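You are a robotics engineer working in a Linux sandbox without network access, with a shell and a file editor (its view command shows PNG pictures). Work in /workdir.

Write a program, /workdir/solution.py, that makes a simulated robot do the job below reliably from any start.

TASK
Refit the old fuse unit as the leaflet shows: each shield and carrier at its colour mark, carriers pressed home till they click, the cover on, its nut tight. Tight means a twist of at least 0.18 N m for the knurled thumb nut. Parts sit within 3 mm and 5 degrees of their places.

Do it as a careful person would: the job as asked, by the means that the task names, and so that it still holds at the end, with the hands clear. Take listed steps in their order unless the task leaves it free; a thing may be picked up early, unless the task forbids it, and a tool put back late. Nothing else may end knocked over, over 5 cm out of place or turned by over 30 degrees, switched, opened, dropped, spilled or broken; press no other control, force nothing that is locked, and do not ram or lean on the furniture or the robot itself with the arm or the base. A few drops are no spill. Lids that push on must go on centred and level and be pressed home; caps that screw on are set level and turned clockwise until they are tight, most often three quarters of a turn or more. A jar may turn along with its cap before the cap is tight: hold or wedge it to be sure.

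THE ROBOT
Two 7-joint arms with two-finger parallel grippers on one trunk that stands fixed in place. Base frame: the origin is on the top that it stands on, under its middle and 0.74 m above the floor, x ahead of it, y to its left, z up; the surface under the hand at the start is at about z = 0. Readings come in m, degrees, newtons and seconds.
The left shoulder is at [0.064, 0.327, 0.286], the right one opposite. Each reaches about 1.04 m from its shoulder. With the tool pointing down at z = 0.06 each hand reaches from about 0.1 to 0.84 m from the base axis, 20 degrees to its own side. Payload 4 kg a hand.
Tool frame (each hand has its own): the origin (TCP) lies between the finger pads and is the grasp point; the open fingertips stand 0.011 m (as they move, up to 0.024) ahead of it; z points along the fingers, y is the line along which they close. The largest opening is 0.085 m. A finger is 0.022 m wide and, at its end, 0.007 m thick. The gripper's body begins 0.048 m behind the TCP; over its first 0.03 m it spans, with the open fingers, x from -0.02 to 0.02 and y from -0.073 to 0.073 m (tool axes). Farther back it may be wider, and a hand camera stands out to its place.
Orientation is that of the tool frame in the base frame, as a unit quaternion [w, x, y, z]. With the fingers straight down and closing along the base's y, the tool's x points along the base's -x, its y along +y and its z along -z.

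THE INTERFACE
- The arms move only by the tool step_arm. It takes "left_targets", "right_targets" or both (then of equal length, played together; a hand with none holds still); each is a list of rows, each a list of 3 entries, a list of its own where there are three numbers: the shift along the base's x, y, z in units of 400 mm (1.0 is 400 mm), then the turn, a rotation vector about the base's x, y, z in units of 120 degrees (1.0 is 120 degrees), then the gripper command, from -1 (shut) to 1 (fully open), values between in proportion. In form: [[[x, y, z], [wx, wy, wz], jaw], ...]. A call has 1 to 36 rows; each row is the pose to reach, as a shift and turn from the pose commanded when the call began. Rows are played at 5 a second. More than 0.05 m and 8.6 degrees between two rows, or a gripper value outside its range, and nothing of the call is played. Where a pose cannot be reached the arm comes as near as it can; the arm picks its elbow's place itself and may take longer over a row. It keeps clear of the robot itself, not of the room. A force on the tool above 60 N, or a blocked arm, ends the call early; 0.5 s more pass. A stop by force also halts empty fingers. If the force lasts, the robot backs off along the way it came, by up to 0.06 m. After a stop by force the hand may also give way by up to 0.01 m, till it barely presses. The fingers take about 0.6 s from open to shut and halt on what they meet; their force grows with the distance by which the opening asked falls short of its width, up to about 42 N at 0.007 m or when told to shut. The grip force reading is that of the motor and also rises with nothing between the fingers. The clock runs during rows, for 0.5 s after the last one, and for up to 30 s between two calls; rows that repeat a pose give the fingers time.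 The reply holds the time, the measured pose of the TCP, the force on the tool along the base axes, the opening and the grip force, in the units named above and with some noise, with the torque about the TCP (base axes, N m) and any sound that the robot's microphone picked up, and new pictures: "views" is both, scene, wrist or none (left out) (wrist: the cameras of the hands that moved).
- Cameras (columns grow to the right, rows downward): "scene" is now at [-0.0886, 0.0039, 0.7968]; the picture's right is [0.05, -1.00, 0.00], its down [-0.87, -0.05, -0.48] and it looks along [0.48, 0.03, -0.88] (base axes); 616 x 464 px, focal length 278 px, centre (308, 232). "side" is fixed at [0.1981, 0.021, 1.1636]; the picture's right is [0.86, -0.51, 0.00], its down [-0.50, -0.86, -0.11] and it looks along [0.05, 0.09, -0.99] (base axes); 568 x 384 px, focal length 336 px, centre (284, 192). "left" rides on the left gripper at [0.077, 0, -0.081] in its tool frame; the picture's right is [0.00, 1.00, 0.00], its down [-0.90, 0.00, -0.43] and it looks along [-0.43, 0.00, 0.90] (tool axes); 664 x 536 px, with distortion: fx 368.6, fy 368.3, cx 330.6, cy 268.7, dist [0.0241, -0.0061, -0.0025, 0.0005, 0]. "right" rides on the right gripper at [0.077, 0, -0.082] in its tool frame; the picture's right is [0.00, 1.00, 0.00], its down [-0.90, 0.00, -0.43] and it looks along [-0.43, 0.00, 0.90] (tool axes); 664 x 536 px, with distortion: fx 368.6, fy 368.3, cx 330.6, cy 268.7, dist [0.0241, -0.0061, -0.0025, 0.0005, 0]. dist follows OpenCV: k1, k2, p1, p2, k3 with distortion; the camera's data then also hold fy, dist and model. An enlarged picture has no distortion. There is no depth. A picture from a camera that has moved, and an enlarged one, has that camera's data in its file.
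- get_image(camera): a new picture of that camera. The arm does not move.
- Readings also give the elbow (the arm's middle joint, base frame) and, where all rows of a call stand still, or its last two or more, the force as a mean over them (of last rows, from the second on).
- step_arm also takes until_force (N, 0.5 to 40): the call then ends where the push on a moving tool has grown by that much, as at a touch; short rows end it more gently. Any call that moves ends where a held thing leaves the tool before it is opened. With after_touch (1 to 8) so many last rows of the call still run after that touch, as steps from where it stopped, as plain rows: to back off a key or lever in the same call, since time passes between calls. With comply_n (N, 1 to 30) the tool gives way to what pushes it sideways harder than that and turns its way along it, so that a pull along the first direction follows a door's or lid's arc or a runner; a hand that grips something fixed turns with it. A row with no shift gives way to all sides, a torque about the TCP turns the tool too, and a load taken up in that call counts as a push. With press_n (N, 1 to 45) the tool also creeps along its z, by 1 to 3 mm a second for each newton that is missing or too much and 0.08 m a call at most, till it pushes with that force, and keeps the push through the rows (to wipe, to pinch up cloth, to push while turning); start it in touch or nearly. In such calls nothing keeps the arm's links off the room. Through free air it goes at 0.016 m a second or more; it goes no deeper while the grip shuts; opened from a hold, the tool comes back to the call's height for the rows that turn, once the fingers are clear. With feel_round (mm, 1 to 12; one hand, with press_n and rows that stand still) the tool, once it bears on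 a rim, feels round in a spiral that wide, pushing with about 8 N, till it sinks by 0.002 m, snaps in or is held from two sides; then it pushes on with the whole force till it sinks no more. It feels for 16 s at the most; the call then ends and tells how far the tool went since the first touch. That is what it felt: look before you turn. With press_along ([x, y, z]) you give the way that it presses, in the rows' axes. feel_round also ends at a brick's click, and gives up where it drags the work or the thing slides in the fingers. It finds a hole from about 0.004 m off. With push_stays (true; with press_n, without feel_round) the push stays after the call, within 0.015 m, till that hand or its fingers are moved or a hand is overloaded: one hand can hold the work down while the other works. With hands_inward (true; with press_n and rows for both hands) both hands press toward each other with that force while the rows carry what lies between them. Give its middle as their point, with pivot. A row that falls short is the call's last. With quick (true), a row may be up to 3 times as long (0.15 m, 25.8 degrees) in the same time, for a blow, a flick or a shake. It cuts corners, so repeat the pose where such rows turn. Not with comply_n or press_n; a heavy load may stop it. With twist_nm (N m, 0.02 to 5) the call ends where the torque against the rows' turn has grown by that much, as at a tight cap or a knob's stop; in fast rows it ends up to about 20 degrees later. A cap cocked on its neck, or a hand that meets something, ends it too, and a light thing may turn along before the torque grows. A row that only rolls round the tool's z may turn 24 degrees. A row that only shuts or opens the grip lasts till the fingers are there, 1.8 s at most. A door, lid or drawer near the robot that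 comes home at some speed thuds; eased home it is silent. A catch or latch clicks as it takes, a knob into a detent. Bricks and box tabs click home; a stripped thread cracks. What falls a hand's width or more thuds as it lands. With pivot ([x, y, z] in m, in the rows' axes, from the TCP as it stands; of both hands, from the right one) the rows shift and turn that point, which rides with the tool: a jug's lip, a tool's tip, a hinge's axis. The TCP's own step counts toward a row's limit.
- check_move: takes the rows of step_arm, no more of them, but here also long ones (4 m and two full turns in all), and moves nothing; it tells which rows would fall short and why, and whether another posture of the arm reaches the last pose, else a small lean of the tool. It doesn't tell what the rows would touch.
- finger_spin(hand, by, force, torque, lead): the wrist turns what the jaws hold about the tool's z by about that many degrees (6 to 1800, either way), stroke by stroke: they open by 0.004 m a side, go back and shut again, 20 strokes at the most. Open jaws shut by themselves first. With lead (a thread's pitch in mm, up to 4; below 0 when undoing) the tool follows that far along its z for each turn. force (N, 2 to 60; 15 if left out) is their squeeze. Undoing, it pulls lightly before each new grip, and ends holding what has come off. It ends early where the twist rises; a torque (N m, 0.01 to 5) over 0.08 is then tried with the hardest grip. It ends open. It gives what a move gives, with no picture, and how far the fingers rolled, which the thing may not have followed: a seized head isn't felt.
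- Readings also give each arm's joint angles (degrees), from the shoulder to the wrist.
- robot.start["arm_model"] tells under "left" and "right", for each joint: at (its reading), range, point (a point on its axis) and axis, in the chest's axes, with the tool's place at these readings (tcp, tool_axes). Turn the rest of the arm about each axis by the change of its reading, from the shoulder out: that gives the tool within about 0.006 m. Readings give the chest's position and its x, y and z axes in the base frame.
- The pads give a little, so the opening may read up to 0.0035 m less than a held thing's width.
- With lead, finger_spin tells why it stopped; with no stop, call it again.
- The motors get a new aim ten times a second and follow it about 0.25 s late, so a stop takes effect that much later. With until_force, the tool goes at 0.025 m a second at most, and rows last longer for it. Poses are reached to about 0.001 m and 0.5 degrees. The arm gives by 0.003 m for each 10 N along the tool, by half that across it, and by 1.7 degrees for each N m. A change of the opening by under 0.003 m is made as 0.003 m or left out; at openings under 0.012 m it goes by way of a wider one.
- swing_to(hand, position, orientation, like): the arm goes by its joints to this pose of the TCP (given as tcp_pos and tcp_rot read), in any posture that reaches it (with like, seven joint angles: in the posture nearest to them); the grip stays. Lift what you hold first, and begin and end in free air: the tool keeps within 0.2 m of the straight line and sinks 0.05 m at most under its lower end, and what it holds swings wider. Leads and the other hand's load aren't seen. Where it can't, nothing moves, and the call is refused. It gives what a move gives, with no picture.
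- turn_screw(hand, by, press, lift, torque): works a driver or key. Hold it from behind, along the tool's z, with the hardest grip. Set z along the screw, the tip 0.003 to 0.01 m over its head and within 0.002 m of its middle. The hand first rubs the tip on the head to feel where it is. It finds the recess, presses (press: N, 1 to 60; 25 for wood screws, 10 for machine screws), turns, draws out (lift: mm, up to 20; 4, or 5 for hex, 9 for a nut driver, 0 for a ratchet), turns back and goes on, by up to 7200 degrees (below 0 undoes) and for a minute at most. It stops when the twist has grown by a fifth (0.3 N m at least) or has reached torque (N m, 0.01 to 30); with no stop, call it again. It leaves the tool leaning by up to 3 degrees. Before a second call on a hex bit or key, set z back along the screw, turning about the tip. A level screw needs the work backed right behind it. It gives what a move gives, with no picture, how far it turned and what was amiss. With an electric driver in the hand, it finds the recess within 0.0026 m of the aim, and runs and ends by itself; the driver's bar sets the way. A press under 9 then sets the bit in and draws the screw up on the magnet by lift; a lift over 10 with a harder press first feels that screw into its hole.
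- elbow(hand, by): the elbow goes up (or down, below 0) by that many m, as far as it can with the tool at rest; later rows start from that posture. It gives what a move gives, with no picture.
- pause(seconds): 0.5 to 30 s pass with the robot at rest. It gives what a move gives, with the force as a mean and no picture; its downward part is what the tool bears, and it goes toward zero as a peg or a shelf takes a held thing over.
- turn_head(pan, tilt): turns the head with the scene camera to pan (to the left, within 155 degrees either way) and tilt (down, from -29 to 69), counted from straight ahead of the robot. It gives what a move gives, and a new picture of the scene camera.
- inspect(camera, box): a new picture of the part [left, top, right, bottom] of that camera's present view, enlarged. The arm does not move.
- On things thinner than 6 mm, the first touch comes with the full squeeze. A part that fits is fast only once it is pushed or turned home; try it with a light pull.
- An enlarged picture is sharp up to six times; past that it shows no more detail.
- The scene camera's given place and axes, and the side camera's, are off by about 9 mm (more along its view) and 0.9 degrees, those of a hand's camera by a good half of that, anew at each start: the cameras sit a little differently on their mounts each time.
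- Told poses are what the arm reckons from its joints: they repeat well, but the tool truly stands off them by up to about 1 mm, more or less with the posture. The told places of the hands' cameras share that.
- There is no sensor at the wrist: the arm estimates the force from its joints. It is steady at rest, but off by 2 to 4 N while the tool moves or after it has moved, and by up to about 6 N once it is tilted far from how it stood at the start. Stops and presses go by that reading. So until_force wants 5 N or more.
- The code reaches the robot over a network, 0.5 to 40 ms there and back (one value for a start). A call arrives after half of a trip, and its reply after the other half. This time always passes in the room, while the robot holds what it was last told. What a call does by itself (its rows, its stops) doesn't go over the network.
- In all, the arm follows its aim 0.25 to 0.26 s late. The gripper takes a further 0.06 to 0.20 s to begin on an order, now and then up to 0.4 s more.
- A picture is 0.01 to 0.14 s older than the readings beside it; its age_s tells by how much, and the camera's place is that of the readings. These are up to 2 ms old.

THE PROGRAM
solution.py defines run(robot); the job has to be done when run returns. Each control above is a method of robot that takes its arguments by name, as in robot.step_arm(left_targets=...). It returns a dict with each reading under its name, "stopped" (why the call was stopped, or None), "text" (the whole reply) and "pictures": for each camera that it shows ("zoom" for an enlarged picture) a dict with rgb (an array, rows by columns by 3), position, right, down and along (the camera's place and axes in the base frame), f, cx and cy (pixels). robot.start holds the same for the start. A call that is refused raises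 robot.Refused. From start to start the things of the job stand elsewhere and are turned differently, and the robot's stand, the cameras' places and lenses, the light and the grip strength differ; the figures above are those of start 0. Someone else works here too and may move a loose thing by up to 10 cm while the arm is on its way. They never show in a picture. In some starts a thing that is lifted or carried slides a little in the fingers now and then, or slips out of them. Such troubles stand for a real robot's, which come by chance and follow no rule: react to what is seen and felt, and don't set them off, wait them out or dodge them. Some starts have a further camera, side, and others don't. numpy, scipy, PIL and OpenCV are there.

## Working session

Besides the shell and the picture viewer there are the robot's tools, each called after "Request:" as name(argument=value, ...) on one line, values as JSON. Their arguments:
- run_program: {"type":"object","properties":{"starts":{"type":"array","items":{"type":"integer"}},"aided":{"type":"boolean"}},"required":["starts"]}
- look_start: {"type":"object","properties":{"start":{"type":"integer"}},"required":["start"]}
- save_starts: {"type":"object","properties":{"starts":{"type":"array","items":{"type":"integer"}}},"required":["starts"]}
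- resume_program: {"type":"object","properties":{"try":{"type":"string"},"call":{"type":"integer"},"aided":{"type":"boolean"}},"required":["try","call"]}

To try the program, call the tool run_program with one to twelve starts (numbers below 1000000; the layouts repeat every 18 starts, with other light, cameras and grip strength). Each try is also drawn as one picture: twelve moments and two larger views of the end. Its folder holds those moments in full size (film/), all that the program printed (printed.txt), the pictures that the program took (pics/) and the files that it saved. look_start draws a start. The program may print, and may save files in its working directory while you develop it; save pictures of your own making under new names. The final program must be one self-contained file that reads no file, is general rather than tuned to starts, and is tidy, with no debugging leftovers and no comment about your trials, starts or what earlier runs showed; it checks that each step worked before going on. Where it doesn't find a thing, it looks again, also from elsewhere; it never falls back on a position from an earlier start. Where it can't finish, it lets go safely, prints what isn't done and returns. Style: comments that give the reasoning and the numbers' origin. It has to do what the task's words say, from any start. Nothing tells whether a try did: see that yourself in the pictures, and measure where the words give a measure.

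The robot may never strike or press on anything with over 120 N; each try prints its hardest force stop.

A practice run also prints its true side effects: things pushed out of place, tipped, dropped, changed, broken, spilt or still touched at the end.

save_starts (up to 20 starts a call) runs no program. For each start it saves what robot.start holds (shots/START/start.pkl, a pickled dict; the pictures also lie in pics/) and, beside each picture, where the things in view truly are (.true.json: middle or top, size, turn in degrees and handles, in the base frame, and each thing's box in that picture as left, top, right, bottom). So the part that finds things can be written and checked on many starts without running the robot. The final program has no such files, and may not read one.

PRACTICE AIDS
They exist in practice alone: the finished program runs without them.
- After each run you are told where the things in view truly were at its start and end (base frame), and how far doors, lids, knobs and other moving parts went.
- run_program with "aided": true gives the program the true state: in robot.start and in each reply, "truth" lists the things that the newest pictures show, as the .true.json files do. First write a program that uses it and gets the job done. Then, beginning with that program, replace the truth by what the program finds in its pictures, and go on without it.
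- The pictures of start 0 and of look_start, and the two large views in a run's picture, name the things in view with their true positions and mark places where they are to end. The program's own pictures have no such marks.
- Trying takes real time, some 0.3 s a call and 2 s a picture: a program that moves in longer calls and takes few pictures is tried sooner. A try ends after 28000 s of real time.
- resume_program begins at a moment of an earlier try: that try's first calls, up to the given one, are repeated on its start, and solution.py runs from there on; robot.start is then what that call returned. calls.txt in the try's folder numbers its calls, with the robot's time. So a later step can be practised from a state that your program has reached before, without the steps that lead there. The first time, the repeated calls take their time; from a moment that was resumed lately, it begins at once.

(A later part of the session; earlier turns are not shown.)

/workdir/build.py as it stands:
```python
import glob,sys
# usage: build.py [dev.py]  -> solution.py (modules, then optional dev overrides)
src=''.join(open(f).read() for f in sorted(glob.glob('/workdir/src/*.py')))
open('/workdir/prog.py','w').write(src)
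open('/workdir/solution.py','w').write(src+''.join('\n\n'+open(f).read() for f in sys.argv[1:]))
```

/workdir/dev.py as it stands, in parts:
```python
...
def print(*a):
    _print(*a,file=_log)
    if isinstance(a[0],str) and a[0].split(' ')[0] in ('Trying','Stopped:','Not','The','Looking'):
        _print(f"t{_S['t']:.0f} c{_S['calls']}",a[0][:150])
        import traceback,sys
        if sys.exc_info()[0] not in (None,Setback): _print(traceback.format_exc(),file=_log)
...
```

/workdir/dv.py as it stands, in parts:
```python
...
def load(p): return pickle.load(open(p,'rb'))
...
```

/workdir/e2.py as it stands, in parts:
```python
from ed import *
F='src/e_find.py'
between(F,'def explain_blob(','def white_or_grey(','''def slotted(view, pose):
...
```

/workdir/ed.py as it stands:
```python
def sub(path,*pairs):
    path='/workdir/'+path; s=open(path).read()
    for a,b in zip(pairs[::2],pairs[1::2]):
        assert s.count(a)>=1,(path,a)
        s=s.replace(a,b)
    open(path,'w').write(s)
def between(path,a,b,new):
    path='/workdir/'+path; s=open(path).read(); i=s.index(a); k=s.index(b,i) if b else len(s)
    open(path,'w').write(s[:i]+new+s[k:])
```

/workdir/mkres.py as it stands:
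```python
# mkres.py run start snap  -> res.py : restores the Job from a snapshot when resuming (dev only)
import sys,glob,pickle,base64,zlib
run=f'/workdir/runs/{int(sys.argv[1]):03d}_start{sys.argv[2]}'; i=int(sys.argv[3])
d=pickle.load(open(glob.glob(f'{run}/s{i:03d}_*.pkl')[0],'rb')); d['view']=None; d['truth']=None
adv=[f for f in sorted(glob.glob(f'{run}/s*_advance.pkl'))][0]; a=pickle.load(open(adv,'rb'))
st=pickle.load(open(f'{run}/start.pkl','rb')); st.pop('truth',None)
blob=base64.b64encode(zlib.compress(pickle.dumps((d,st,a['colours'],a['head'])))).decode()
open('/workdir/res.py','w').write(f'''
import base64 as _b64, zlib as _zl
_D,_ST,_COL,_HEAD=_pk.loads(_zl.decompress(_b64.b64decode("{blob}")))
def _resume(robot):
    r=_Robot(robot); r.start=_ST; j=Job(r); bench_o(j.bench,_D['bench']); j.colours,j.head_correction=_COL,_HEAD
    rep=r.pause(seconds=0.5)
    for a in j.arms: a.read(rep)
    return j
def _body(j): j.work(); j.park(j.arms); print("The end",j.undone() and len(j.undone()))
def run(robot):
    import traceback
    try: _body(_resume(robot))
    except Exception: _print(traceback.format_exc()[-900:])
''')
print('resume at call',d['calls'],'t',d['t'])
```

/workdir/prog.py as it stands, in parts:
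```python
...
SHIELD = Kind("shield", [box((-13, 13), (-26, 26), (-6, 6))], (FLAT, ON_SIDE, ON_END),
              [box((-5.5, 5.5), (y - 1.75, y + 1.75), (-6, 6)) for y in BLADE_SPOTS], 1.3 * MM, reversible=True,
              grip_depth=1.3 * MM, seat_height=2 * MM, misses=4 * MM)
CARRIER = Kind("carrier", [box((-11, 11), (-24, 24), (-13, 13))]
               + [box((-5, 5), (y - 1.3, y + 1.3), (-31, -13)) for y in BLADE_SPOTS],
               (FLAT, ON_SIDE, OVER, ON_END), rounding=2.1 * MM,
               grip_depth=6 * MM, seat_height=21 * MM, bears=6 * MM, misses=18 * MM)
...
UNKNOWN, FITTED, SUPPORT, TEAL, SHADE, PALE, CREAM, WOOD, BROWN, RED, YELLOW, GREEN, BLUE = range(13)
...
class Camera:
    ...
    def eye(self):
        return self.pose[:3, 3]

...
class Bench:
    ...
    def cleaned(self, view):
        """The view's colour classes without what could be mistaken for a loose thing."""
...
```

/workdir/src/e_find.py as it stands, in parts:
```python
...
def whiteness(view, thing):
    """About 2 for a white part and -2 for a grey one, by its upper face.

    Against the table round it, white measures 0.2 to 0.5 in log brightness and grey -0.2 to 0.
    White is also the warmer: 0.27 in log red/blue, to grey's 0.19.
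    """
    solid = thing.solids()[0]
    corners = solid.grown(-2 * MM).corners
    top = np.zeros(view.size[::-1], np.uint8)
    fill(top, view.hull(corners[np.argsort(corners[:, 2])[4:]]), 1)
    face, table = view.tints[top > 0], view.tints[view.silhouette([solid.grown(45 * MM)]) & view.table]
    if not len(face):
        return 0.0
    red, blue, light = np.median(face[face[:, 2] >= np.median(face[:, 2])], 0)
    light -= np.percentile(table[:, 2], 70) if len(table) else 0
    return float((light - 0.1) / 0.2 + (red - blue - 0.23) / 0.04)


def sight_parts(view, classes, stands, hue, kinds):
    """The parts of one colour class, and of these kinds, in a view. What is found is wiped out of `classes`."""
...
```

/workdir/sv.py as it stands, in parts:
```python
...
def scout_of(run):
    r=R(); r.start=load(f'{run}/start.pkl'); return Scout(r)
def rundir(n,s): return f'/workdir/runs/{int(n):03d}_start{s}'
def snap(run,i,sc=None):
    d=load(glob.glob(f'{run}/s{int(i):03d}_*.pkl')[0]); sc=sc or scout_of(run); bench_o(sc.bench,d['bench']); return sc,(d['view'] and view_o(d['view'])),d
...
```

```bash
cd /workdir && export OMP_NUM_THREADS=1 OPENBLAS_NUM_THREADS=1; cat > t15.py <<'E'
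from sv import *
for run in sorted(sum((glob.glob(f'runs/{int(n):03d}_*') for n in sys.argv[1:]),[])):
    fs=sorted(glob.glob(f'{run}/s*_advance.pkl')); d=load(fs[-1])
    out=[f"{t[1][0]}{t[0][:2]} {np.round(t[6],1)[:7]}" for t in d['bench']['things'] if t[1] in('white','grey') and t[5]]
    print(run[-7:],''.join(c[0] for c in d['colours']),*sorted(out,key=lambda s:s[1:3]+s[0]))
E
python3 t15.py 16 20 21 | sed 's/  */ /g'
```

```text
_start0 wrbggy gca [-1.3 -2.3 -2.2 -2.2 -2.1] wca [2.5 2. 2.5 2.2] gsh [-2.5 -2.2 -2. ] wsh [1.8 2.4 2.1 2.1 2.1 2.4 1.7]
_start1 wrbggy gca [-1.5 -1.9 -1. -1. -1.5 -1.6] wca [2.8 2.9 2.4 3. 2.1] gsh [-1.6 -1.9] wsh [3. 2.5 2.5 2.6 2.8]
_start2 wrbggy gca [-1.6 -1.4 -1.1 -0.6 -0.4 -0.6] wca [2.9 3. 3.1] gsh [-1.8 -1.8 -1.5] wsh [2.4 3. ]
_start3 wrbggy gca [-1.4 -2.3 -1.8 -1.7 -1.9 -2.1 -2.1] wca [2.2 2.5 2. 3. 3.1 3.1 2.8] gsh [-2.3 -2. -2. -2. -2.6] wsh [1.2 1.4 1.9 1.9 2.4]
_start4 wrbggy gca [-1.6 -1.6 -1.4 -0.7 -0.6] wca [2.7 3. 2.8 2.9 2.9] gsh [-2.1 -2. ] wsh [2.1 2.9 2.4 2.9 3.1 2.9 3. ]
_start5 wrbggy gca [-2.4 -2.3 -1.8 -1. ] wca [2.4 2.3 2.7 2.7] gsh [-1.6 -1.7 -1.7] wsh [2.2 2.3 2.4 2.6]
start10 wrbggy gca [-1.9 -1.3 -1. -1.9 -1.2 -0.8 -1.1] wca [2.6 2.6 3.1 2.2 2.5 2.4 2.5] gsh [-2. -1.7 -1.7] wsh [2.1 1.8 1.9 2.2 2.3 2.3 2.3]
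start11 wrbggy gca [-2.3 -2.1 -1.9] wca [1.8 2.2 1.6 1.7 1.9 2. 1.7] gsh [-2.1 -2.3 -2.2 -2.2 -2. ] wsh [1.8 1.3 1.4 1.7 1.7]
_start6 wrbggy gca [-1.8 -2.3 -1.5 -1.9 -2. ] wca [2.3 2. 2.7 2.4] gsh [-1.9 -2. -2. -1.7 -1.6] wsh [2.5 2.2 2.1]
_start7 wrbggy gca [-1.5 -2.2 -2.1 -1.9 -2. ] wca [2.2 2.1 2.8] gsh [-1.6 -1.2 -1.5 -1.1] wsh [2.1 2.2 2.3 2.4]
_start8 wrbggy gca [-1.9 -2.1 -1.4 -2. -1.7 -1.6 -1.3] wca [2.9 2.3 2.7 2.3 3.1 3.6 2.7] gsh [-1.9 -2. -2.2] wsh [ 2. 2.1 -0.8 2.6 2.2 2.7]
_start9 wrbggy gca [-1.8 -2.3 -1.7 -1.5 -1.8 -1.5 -1.8] wca [2.5 2.5 2.9 3. 2.8 3.1] gsh [-2.3 -1.9 -2.2] wsh [2.4 2.6 3.1 2.2 2.9 3.3 2.9]
start12 wrbggy gca [-2.3 -2.2 -2.2 -1.8 -1.1 -0.7] wca [2. 1.9 2.7 2.1 2.5 3.2 2.6] gsh [-2.5 -2.4 -2. ] wsh [2.1 2.4 2.6 2.6 2.5]
start13 wrbggy gca [-1.3 -2.4 -1.8 -1.9 -1.9 -2.5] wca [1.9 0.9 0.3 2.3 2.6 2.5 2.6] gsh [-2. -1.8 -1.8 -1.8] wsh [2. 2.3 2.4 2.4 2.4]
start14 wrbggy gca [-2. -2.5 -1.7 -2.2 -1.9 -2.1] wca [2.5 2. 2.6 2.7] gsh [-2.4 -2.1 -2.3] wsh [1.3 1.7 1.6 2.6 2.4]
start15 wrbggy gca [-2.1 -1.1 -2.4 -2.2 -2.2 -2.2 -1.9] wca [ 0.3 0.1 -0.2 0.2 2.1 -0.3 2.1] gsh [-2.4 -2.1 -2.2 -1.8 -1.8 -2. -2. ] wsh [ 0.9 -0.8 1.9]
start16 wrbggy gca [-1.3 -1.7 -2.1 -1.2 -1. -0.6 -0.6] wca [2.1 2.8 3.4 2.7 2.9 3.1 3.3] gsh [-1.8 -2.3 -1.8] wsh [2.9 2. 2.4 2.4]
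start17 wrbggy gca [-1.7 -2. -1.9 -1.7] wca [1.4 1.4 1.9 2.3 2.3] gsh [-2. -1.9] wsh [1.5 1.3 1.8 1.5 1.7]
```

```bash
cd /workdir && export OMP_NUM_THREADS=1 OPENBLAS_NUM_THREADS=1 && python3 - <<'E'
from ed import *
sub('src/e_find.py','''    White is also the warmer: 0.27 in log red/blue, to grey's 0.19.
    """''','''    White is also the warmer: 0.27 in log red/blue, to grey's 0.19. In a very bright picture
    white loses both leads, but it alone burns out.
    """''','''    return float((light - 0.1) / 0.2 + (red - blue - 0.23) / 0.04)''','''    burnt = (view.image[top > 0].min(1) > 240).mean()
    return float((light - 0.1) / 0.2 + (red - blue - 0.23) / 0.04 + 2.5 * burnt)''')
E
python3 build.py; cat > t16.py <<'E'
from sv import *
for run in (rundir(21,15),rundir(21,13),rundir(20,11)):
    sc=scout_of(run); out=[]
    for f in sorted(glob.glob(f'{run}/s*_study.pkl'))[:45]:
        i=int(os.path.basename(f)[1:4]); _,v,d=snap(run,i,sc); c=sc.bench.cleaned(v)
        for t in sight_parts(v,c,sc.bench.stands,PALE,(SHIELD,CARRIER)): out.append(f"{i}{'H' if v.eye[2]>.7 else ''}:{t.shades[0]:.1f}")
    print(run[-7:],*out)
E
python3 t16.py
```

```text
start15 9H:-1.8 10H:-1.8 12H:1.9 13H:2.1 15:4.7 16:1.7 16:-2.3 17:1.5 17:-2.0 18:-2.2 19:-2.3 22:1.8 28:-2.1 34:-2.0 37:-2.4 64H:2.1 74:2.2 75:1.8 78:2.2 84:-1.8 84:2.4 95:-1.9 102:-2.2 116:0.6 121:-2.2
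start13 9H:2.5 9H:-1.8 10H:2.5 10H:-1.8 11H:2.5 11H:3.0 12H:2.4 12H:2.8 13H:2.8 14H:2.8 15:-1.9 16:-2.5 19:2.0 37:-1.8 43:-2.0 55:-1.9 71:2.2 82:2.7 87:1.9 110:-1.8 115:-2.4 120:-1.3 126:-0.3
start11 9H:-2.2 9H:2.7 10H:2.7 10H:-2.2 11H:2.3 11H:2.8 12H:2.7 12H:2.0 13H:2.2 14H:2.0 16:1.7 16:-1.8 19:1.8 31:-2.3 37:-2.0 49:-2.1 61:1.6 66:2.3 71:3.8 88:-1.8 94:-2.2 121:-0.3
```

```bash
cd /workdir && python3 mkres.py 21 17 118 && python3 build.py snap.py dev.py res.py
```

```text
resume at call 541 t 881.2
```

Request:
resume_program(try="runs/021_start17", call=541)

```text
start 17: the program ran to its end; ended at 1991 s after 336 calls; force stops 0; side effects: none; picture: runs/022_start17/film.png
truly, at the start (base frame, m): fuse shield middle [0.124, 0.194, 0.006], turned 118.0 degrees; fuse shield middle [0.23, 0.509, 0.006], turned -156.0 degrees; fuse shield middle [0.157, 0.261, 0.006], turned -68.0 degrees; fuse shield middle [0.306, 0.302, 0.006], turned 97.0 degrees; fuse shield middle [0.305, 0.437, 0.006], turned -173.0 degrees; fuse shield middle [0.379, 0.398, 0.006], turned -119.0 degrees; fuse cover middle [0.545, 0.284, 0.029], turned -60.0 degrees; fuse carrier middle [0.417, -0.239, 0.011], turned 110.0 degrees; fuse carrier middle [0.207, -0.186, 0.026], turned -104.0 degrees; fuse carrier middle [0.439, -0.366, 0.011], turned 139.0 degrees; fuse carrier middle [0.194, -0.238, 0.026], turned -104.0 degrees; fuse carrier middle [0.285, -0.4, 0.011], turned -99.0 degrees; fuse carrier middle [0.364, -0.158, 0.022], turned -14.0 degrees; knurled thumb nut middle [0.335, -0.473, 0.008], turned -126.0 degrees; fuse unit leaflet middle [0.575, -0.078, 0.133], turned -90.0 degrees; carrier holder middle [0.234, -0.248, 0.011], turned -104.0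 degrees
truly, at the end (base frame, m): fuse shield middle [0.295, 0.183, 0.044], turned 90.0 degrees; fuse shield middle [0.295, 0.141, 0.044], turned 90.0 degrees; fuse shield middle [0.295, 0.099, 0.044], turned -90.0 degrees; fuse shield middle [0.295, 0.05, 0.044], turned 90.0 degrees; fuse shield middle [0.295, 0.009, 0.044], turned 90.0 degrees; fuse shield middle [0.295, -0.033, 0.044], turned 90.0 degrees; fuse cover middle [0.294, 0.076, 0.071], turned -90.0 degrees; fuse carrier middle [0.295, 0.184, 0.054], turned -90.0 degrees; fuse carrier middle [0.295, 0.14, 0.054], turned -90.0 degrees; fuse carrier middle [0.295, 0.1, 0.054], turned -90.0 degrees; fuse carrier middle [0.295, 0.05, 0.054], turned -90.0 degrees; fuse carrier middle [0.295, 0.01, 0.054], turned -90.0 degrees; fuse carrier middle [0.295, -0.034, 0.054], turned -90.0 degrees; knurled thumb nut middle [0.294, 0.075, 0.093], turned 39.0 degrees
t970 c49 Trying again: the nut does not go in
t1003 c74 Trying again: the nut left the fingers
t1042 c101 Trying again: the nut has slid in the fingers
t1092 c137 Trying again: the nut has slid in the fingers
t1556 c251 Trying again: the nut does not come tight
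t1980 c333 Trying again: the nut does not come tight
t1991 c336 The end
```

```bash
cd /workdir; grep -v "glance lf\|study [0-9.]*s *$" runs/022_start17/log.txt | sed "s/{'by': 120, 'lead': 0.8, 'torque': /{/; s/fingers rolled: //; s/'strokes: //" | cut -c1-175 | awk '/call \{0.2/{n++; if(n>4 && n<16) next; if (n>36 && n<56) next} {print}' | head -130
```

```text
[s1 c1 t881] === advance  nut
   plan .nuF(335,-474,10|0.99) right FINAL lean 0 w26 o48 flaw0.0 0.5s
[s3 c7 t893] study 0.1s .nuF(334,-474,10|0.91)
   plan .nuF(334,-474,10|0.91) right FINAL lean 0 w26 o48 flaw0.0 0.5s
[s5 c17 t909]   load nut shift [-0.1 -0.4 -0.2] [-0.   1.3  0. ] share 0.94 3 w 0.0257
   unit [ 0.8  0.2 -0.7] [-0.  -0.  -0.4]
   stopped: in row 5 (right hand): the force on the tool changed by as much as was asked step_arm c 23
   lower gap 7.9 off [1.2 0.3 7.9] [-0.1 -0.3 -0.1] F [-1.5  2.5  7.7] t 919.2
   stopped: in row 6 (right hand): it sank and bears again, or is held from two sides step_arm c 25
   call {'press_n': 8, 'feel_round': 3} z 119.5-> [294.5  74.3 119.2] [ 0.2  1.3 -1.6] [59. 34. -2. 98.  1. 49. -2.] ['the right tool went since the first touch: [-0.0002, -0.
[s6 c28 t930]   load nut shift [0.6 0.  0.5] [-0.   0.4 -0. ] share 0.98 3 w 0.024
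   unit [ 1.   0.7 -0.6] [ 0.  -0.  -0.3]
   stopped: in row 5 (right hand): the force on the tool changed by as much as was asked step_arm c 34
   lower gap 7.8 off [1.6 0.8 7.8] [-0.1 -0.2  0. ] F [-2.6  0.5  6.9] t 939.9
   stopped: in row 6 (right hand): it sank and bears again, or is held from two sides step_arm c 36
   call {'press_n': 8, 'feel_round': 3} z 120.0-> [294.   74.  119.8] [0.7 0.  0.1] [58. 34. -2. 97.  2. 49. -3.] ['the right tool went since the first touch: [-0.0003, -0.000
[s7 c39 t950]   load nut shift [0.6 0.  0.4] [-0.   0.1 -0. ] share 0.98 3 w 0.024
   unit [ 0.8  0.2 -0.6] [ 0.1 -0.1 -0.4]
   stopped: in row 5 (right hand): the force on the tool changed by as much as was asked step_arm c 45
   lower gap 7.6 off [0.8 0.7 7.6] [-0.4 -0.2  0.2] F [-0.8 -2.3  8.3] t 960.1
   stopped: in row 6 (right hand): it sank and bears again, or is held from two sides step_arm c 47
   call {'press_n': 8, 'feel_round': 3} z 120.3-> [293.5  72.9 120. ] [-0.8 -0.5 -1. ] [57. 34. -4. 98.  2. 50. -3.] ['the right tool went since the first touch: [0.0, -0.0003
Trying again: the nut does not go in
[s9 c52 t972]   load nut shift [1.  0.  1.2] [-0.   0.6  0. ] share 1.0 3 w 0.024
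   lower gap 1.3 off [ 0.7 -0.4  1.3] [ 0.3 -0.5  0.5] F [ 0.1 -2.   7.6] t 982.0
   let go right [  14.3 -154.1  -31. ]
[s10 c61 t985] === advance  nut
   plan .nuF(140,61,11|0.91) right FINAL lean 0 w26 o48 flaw0.0 0.6s
[s12 c65 t989] study 0.1s .nuF(140,59,10|0.93)
   plan .nuF(140,59,10|0.93) right FINAL lean 0 w26 o48 flaw0.0 0.6s
   heard thud swing_to c 74
   stopped: (right hand): the held thing left the tool swing_to c 74
   SWING FAILED right [ 79.  28.   0. 112.  -0.  40. -50.] [  60.   28.    0.   92.   -0.   60. -120.] [140.  60. 107.] [294.  74. 193.] [107. 116. 126. 136. 147. 158. 169. 18
Trying again: the nut left the fingers
peek [221.9  78.9   0. ]
[s14 c76 t1005] study 0.2s .hoF(233,-250,9|0.21) .nuF(208,188,10|0.61)
[s16 c80 t1014] study 0.2s .nuF(205,188,10|0.85)
[s17 c81 t1014] study 0.2s .nuF(205,188,10|0.86)
[s18 c82 t1014] study 0.2s .hoF(233,-251,9|0.71) .nuF(205,188,10|0.86)
[s19 c83 t1014] study 0.2s .hoF(233,-251,9|0.70) .nuF(205,188,10|0.87)
[s20 c84 t1014] study 0.1s .hoF(234,-248,9|0.88)
[s21 c85 t1014] study 0.1s .hoF(234,-249,8|0.91)
[s22 c85 t1014] === advance  nut
   plan .nuF(205,188,10|0.87) right FINAL lean 0 w26 o48 flaw0.0 0.1s
[s24 c91 t1026] study 0.2s .nuF(205,189,10|0.76)
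   plan .nuF(205,189,10|0.76) right FINAL lean 0 w26 o48 flaw0.0 0.1s
[s26 c101 t1042]   load nut shift [ 0.7 -0.5  1.3] [ 0.   3.4 -0. ] share 0.66 3 w 0.0251
Trying again: the nut has slid in the fingers
[s28 c104 t1044]   load nut shift [-0.7  0.   0.9] [ 0.  0. -0.] share 0.71 3 w 0.0251
   lower gap -2.8 off [ 0.3  1.4 -2.8] [ 0.7  0.  -0.1] F [ 1.3 -0.4  7.6] t 1053.7
   let go right [ -25.5 -153.2  -35.1]
[s32 c119 t1066] study 0.2s .hoF(233,-251,8|0.71) .nuF(141,100,10|0.99)
[s33 c120 t1066] study 0.2s .hoF(233,-251,8|0.70) .nuF(141,99,10|0.98)
[s34 c121 t1066] study 0.1s .hoF(234,-249,8|0.90)
[s35 c122 t1066] study 0.1s .hoF(234,-249,8|0.90)
[s36 c122 t1066] === advance  nut
   plan .nuF(141,99,10|0.98) right FINAL lean 0 w26 o48 flaw0.0 0.9s
[s38 c127 t1077] study 0.2s .nuF(143,101,10|0.68)
   plan .nuF(143,101,10|0.68) right FINAL lean 0 w26 o48 flaw0.0 0.8s
[s40 c137 t1092]   load nut shift [ 0.6 -0.6  1.4] [ 0.   3.3 -0. ] share 0.64 3 w 0.0259
Trying again: the nut has slid in the fingers
[s42 c140 t1094]   load nut shift [-0.7  0.1  1.1] [-0.  -0.7 -0. ] share 0.62 3 w 0.0259
   lower gap -2.9 off [ 0.3 -0.3 -2.9] [-0.1 -0.2  0. ] F [-0.6 -2.   7.1] t 1103.5
   let go right [ -24.6 -154.7  -35.1]
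[s46 c155 t1115] study 0.3s .hoF(234,-251,8|0.71) .nuF(138,98,10|0.98)
[s47 c156 t1115] study 0.3s .hoF(234,-251,8|0.70) .nuF(138,98,10|0.97)
[s48 c157 t1115] study 0.1s .hoF(234,-249,7|0.90)
[s49 c158 t1115] study 0.1s .hoF(234,-249,7|0.87)
[s50 c158 t1115] === advance  nut
   plan .nuF(138,98,10|0.97) right FINAL lean 0 w26 o48 flaw0.0 0.9s
[s52 c163 t1126] study 0.2s .nuF(138,99,10|0.83)
   plan .nuF(138,99,10|0.83) right FINAL lean 0 w26 o48 flaw0.0 0.9s
[s54 c173 t1141]   load nut shift [ 0.7 -0.2  1.5] [0.  2.3 0. ] share 0.63 3 w 0.0259
   unit [ 1.1  0.1 -0.8] [-0.   0.  -0.4]
   stopped: in row 5 (right hand): the force on the tool changed by as much as was asked step_arm c 179
   lower gap 7.0 off [ 0.1 -0.1  7. ] [-0.1  0.4 -0. ] F [-0.6 -2.8  8.1] t 1151.3
   let go right [ 0.3  1.6 55.5]
[s55 c184 t1157]   check [ 1.2 -0.8  1.4] [-0.1 -0.  -0.4] 0.44
   call {0.25} z 113.0-> [294.4  74.8 113.1] [ 0.7 -0.1  0. ] [ 74.  35.  21.  99. -16.  49. -75.] ['120.0', 2']
   call {0.25} z 112.9-> [294.9  73.9 112.5] [ 1.1 -1.  -0.7] [ 70.  34.  15.  99. -11.  48. -79.] ['120.0', 2']
   call {0.25} z 113.1-> [294.4  74.7 113.1] [ 1.   0.  -0.9] [ 68.  34.  12.  99.  -9.  48. -82.] ['120.0', 2']
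   call {0.25} z 112.8-> [294.5  74.5 112.9] [ 1.3 -1.5 -1.2] [ 67.  34.  11.  99.  -9.  48. -82.] ['120.0', 2']
   call {0.25} z 113.7-> [294.3  73.9 113.3] [ 0.2  0.5 -1. ] [ 66.  34.   9.  99.  -7.  48. -84.] ['120.0', 2']
   call {0.25} z 113.0-> [294.7  74.4 113.1] [ 0.6  0.6 -2.3] [ 65.  34.   9.  99.  -7.  48. -83.] ['120.0', 2']
   call {0.25} z 112.9-> [295.2  73.4 112.6] [ 0.1  0.8 -0.6] [ 66.  34.   9.  99.  -7.  47. -83.] ['120.0', 2']
   call {0.25} z 113.0-> [295.   74.1 113. ] [ 1.2 -0.6 -0.6] [ 66.  34.   9.  99.  -7.  48. -84.] ['120.0', 2']
   call {0.25} z 112.8-> [295.   74.6 112.8] [ 1.   1.2 -0.8] [ 66.  34.   9.  99.  -7.  47. -83.] ['120.0', 2']
   call {0.25} z 112.9-> [294.   74.6 112.5] [ 0.5  0.5 -1.5] [ 66.  34.   9.  99.  -7.  48. -84.] ['120.0', 2']
   call {0.25} z 113.2-> [294.8  74.6 113.2] [ 1.1 -0.2 -2.4] [ 66.  34.   9.  99.  -7.  48. -84.] ['120.0', 2']
   call {0.25} z 112.7-> [294.6  74.9 112.5] [ 1.4  0.5 -1.5] [ 66.  34.   9.  99.  -7.  48. -84.] ['120.0', 2']
   call {0.25} z 112.7-> [294.6  74.5 112.4] [ 1.1 -0.1 -0.8] [ 66.  34.   9.  99.  -7.  48. -84.] ['120.0', 2']
   call {0.25} z 113.1-> [294.6  74.4 113.2] [ 0.4  0.  -1.5] [ 65.  34.   9.  99.  -7.  48. -83.] ['120.0', 2']
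   call {0.25} z 112.8-> [295.2  74.4 112.8] [ 0.6 -0.1 -1.9] [ 66.  34.   9.  99.  -7.  48. -84.] ['120.0', 2']
   call {0.2} z 112.8-> [294.4  73.9 112.9] [-0.3  0.  -0.9] [ 65.  34.   9.  99.  -7.  48. -83.] ['120.0', 2']
   call {0.2} z 112.6-> [295.1  74.2 112.5] [ 0.8  0.8 -1.3] [ 66.  34.   9.  99.  -7.  48. -83.] ['120.0', 2']
   call {0.2} z 113.0-> [294.7  75.1 112.6] [ 1.6 -0.7 -1.1] [ 65.  34.   9.  99.  -7.  48. -83.] ['120.0', 2']
   call {0.2} z 113.0-> [294.7  74.2 112.8] [ 0.5  0.2 -1. ] [ 66.  34.   9.  99.  -7.  48. -83.] ['120.0', 2']
   call {0.2} z 113.0-> [295.   74.1 113.2] [ 0.   0.1 -1.4] [ 66.  34.   9.  99.  -7.  48. -84.] ['120.0', 2']
   call {0.2} z 112.8-> [294.2  74.7 112.6] [ 0.4  1.1 -1.5] [ 66.  34.   9.  99.  -7.  48. -83.] ['120.0', 2']
Trying again: the nut does not come tight
[s59 c258 t1568] study 0.6s .hoF(234,-251,7|0.71) .nuF(317,78,52|0.51)
[s60 c259 t1568] study 0.6s .hoF(234,-251,7|0.70) .nuF(317,78,52|0.57)
[s61 c260 t1568] study 0.1s .hoF(234,-249,7|0.88)
[s62 c261 t1568] study 0.1s .hoF(234,-249,7|0.86)
[s63 c261 t1568] === advance  nut
   plan .nuF(296,74,98|0.83) left FINAL lean 0 w26 o48 flaw0.0 1.0s
[s65 c266 t1580]   check [-1.3 -1.1  1.8] [-0.   0.1 -0.4] 0.42
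   call {0.25} z 112.8-> [294.4  74.8 112.3] [ 0.9 -1.4 -0.7] [ 14.  30. -46. 121.  33.  42. 130.] ['120.0', 2']
   call {0.25} z 113.3-> [294.4  75.  113.4] [-1.5  0.4 -1. ] [  9.  33. -54. 120.  38.  46. 124.] ['120.0', 2']
   call {0.25} z 113.0-> [295.2  75.1 113.2] [ 0.3 -0.3  1.1] [  7.  35. -57. 120.  41.  47. 121.] ['120.0', 2']
   call {0.25} z 112.7-> [294.3  75.1 112.5] [-0.7 -1.   0. ] [  6.  36. -59. 120.  43.  48. 119.] ['120.0', 2']
   call {0.25} z 113.0-> [294.2  74.5 113.2] [-0.9 -0.6  0.3] [  5.  37. -61. 120.  44.  49. 118.] ['120.0', 2']
   call {0.25} z 112.6-> [295.2  75.1 112.5] [-1.5 -0.1  0.4] [  6.  37. -60. 120.  44.  50. 118.] ['120.0', 2']
   call {0.25} z 112.8-> [294.   75.9 112.6] [-0.2 -0.5 -0.3] [  5.  37. -61. 120.  44.  49. 118.] ['120.0', 2']
   call {0.2} z 113.0-> [295.1  74.6 112.9] [-1.3  0.3  1.1] [  5.  38. -61. 119.  44.  50. 118.] ['120.0', 2']
   call {0.2} z 112.5-> [295.1  74.6 112.4] [ 0.4 -0.7  1.3] [  6.  37. -60. 120.  44.  49. 117.] ['120.0', 2']
   call {0.2} z 112.8-> [294.2  74.8 112.8] [-1.1 -0.1  0.9] [  5.  37. -61. 120.  44.  49. 118.] ['120.0', 2']
   call {0.2} z 113.0-> [295.3  75.  113.2] [ 0.2 -1.8 -0.7] [  5.  37. -61. 120.  44.  50. 118.] ['120.0', 2']
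   call {0.2} z 112.4-> [294.9  74.4 112.4] [-0.8 -0.4  0.7] [  6.  37. -60. 120.  44.  49. 117.] ['120.0', 2']
   call {0.2} z 113.5-> [294.9  74.9 113.6] [-0.5 -0.6  0.7] [  6.  37. -61. 120.  44.  49. 118.] ['120.0', 2']
Trying again: the nut does not come tight
The end 1
```

```bash
cd /workdir && ls && wc -l src/*.py
```

```text
ba.py
ba2.py
ba3.py
build.py
col.py
cv.py
dev.py
dev1.py
dv.py
e1.py
e2.py
e3.py
e4.py
e5.py
ed.py
ev.py
ex1.py
ex2.py
ex3.py
ex4.py
ex5.py
ex6.py
ex7.py
ex8.py
exlib.py
kin.py
lg.sh
lib0.py
lv.py
m1.py
mkres.py
mont.py
montage.py
only_end.py
pe.py
pe_b2.pkl
pe_b3.pkl
pe_base.pkl
pics
plan_all.sh
prog.py
res.py
runs
shots
snap.py
solution.py
src
start0
sv.py
t1.py
t10.py
t11.py
t12.py
t13.py
t14.py
t15.py
t16.py
t2.py
t3.py
t4.py
t5.py
t6.py
t7.py
t8.py
t9.py
tab.py
tools.py
v
x1.py
   187 src/a_geometry.py
   173 src/b_models.py
   347 src/c_arm.py
   257 src/d_sight.py
   227 src/e_find.py
   250 src/f_bench.py
   289 src/g_plan.py
   170 src/h_scout.py
   358 src/i_job.py
  2258 total
```

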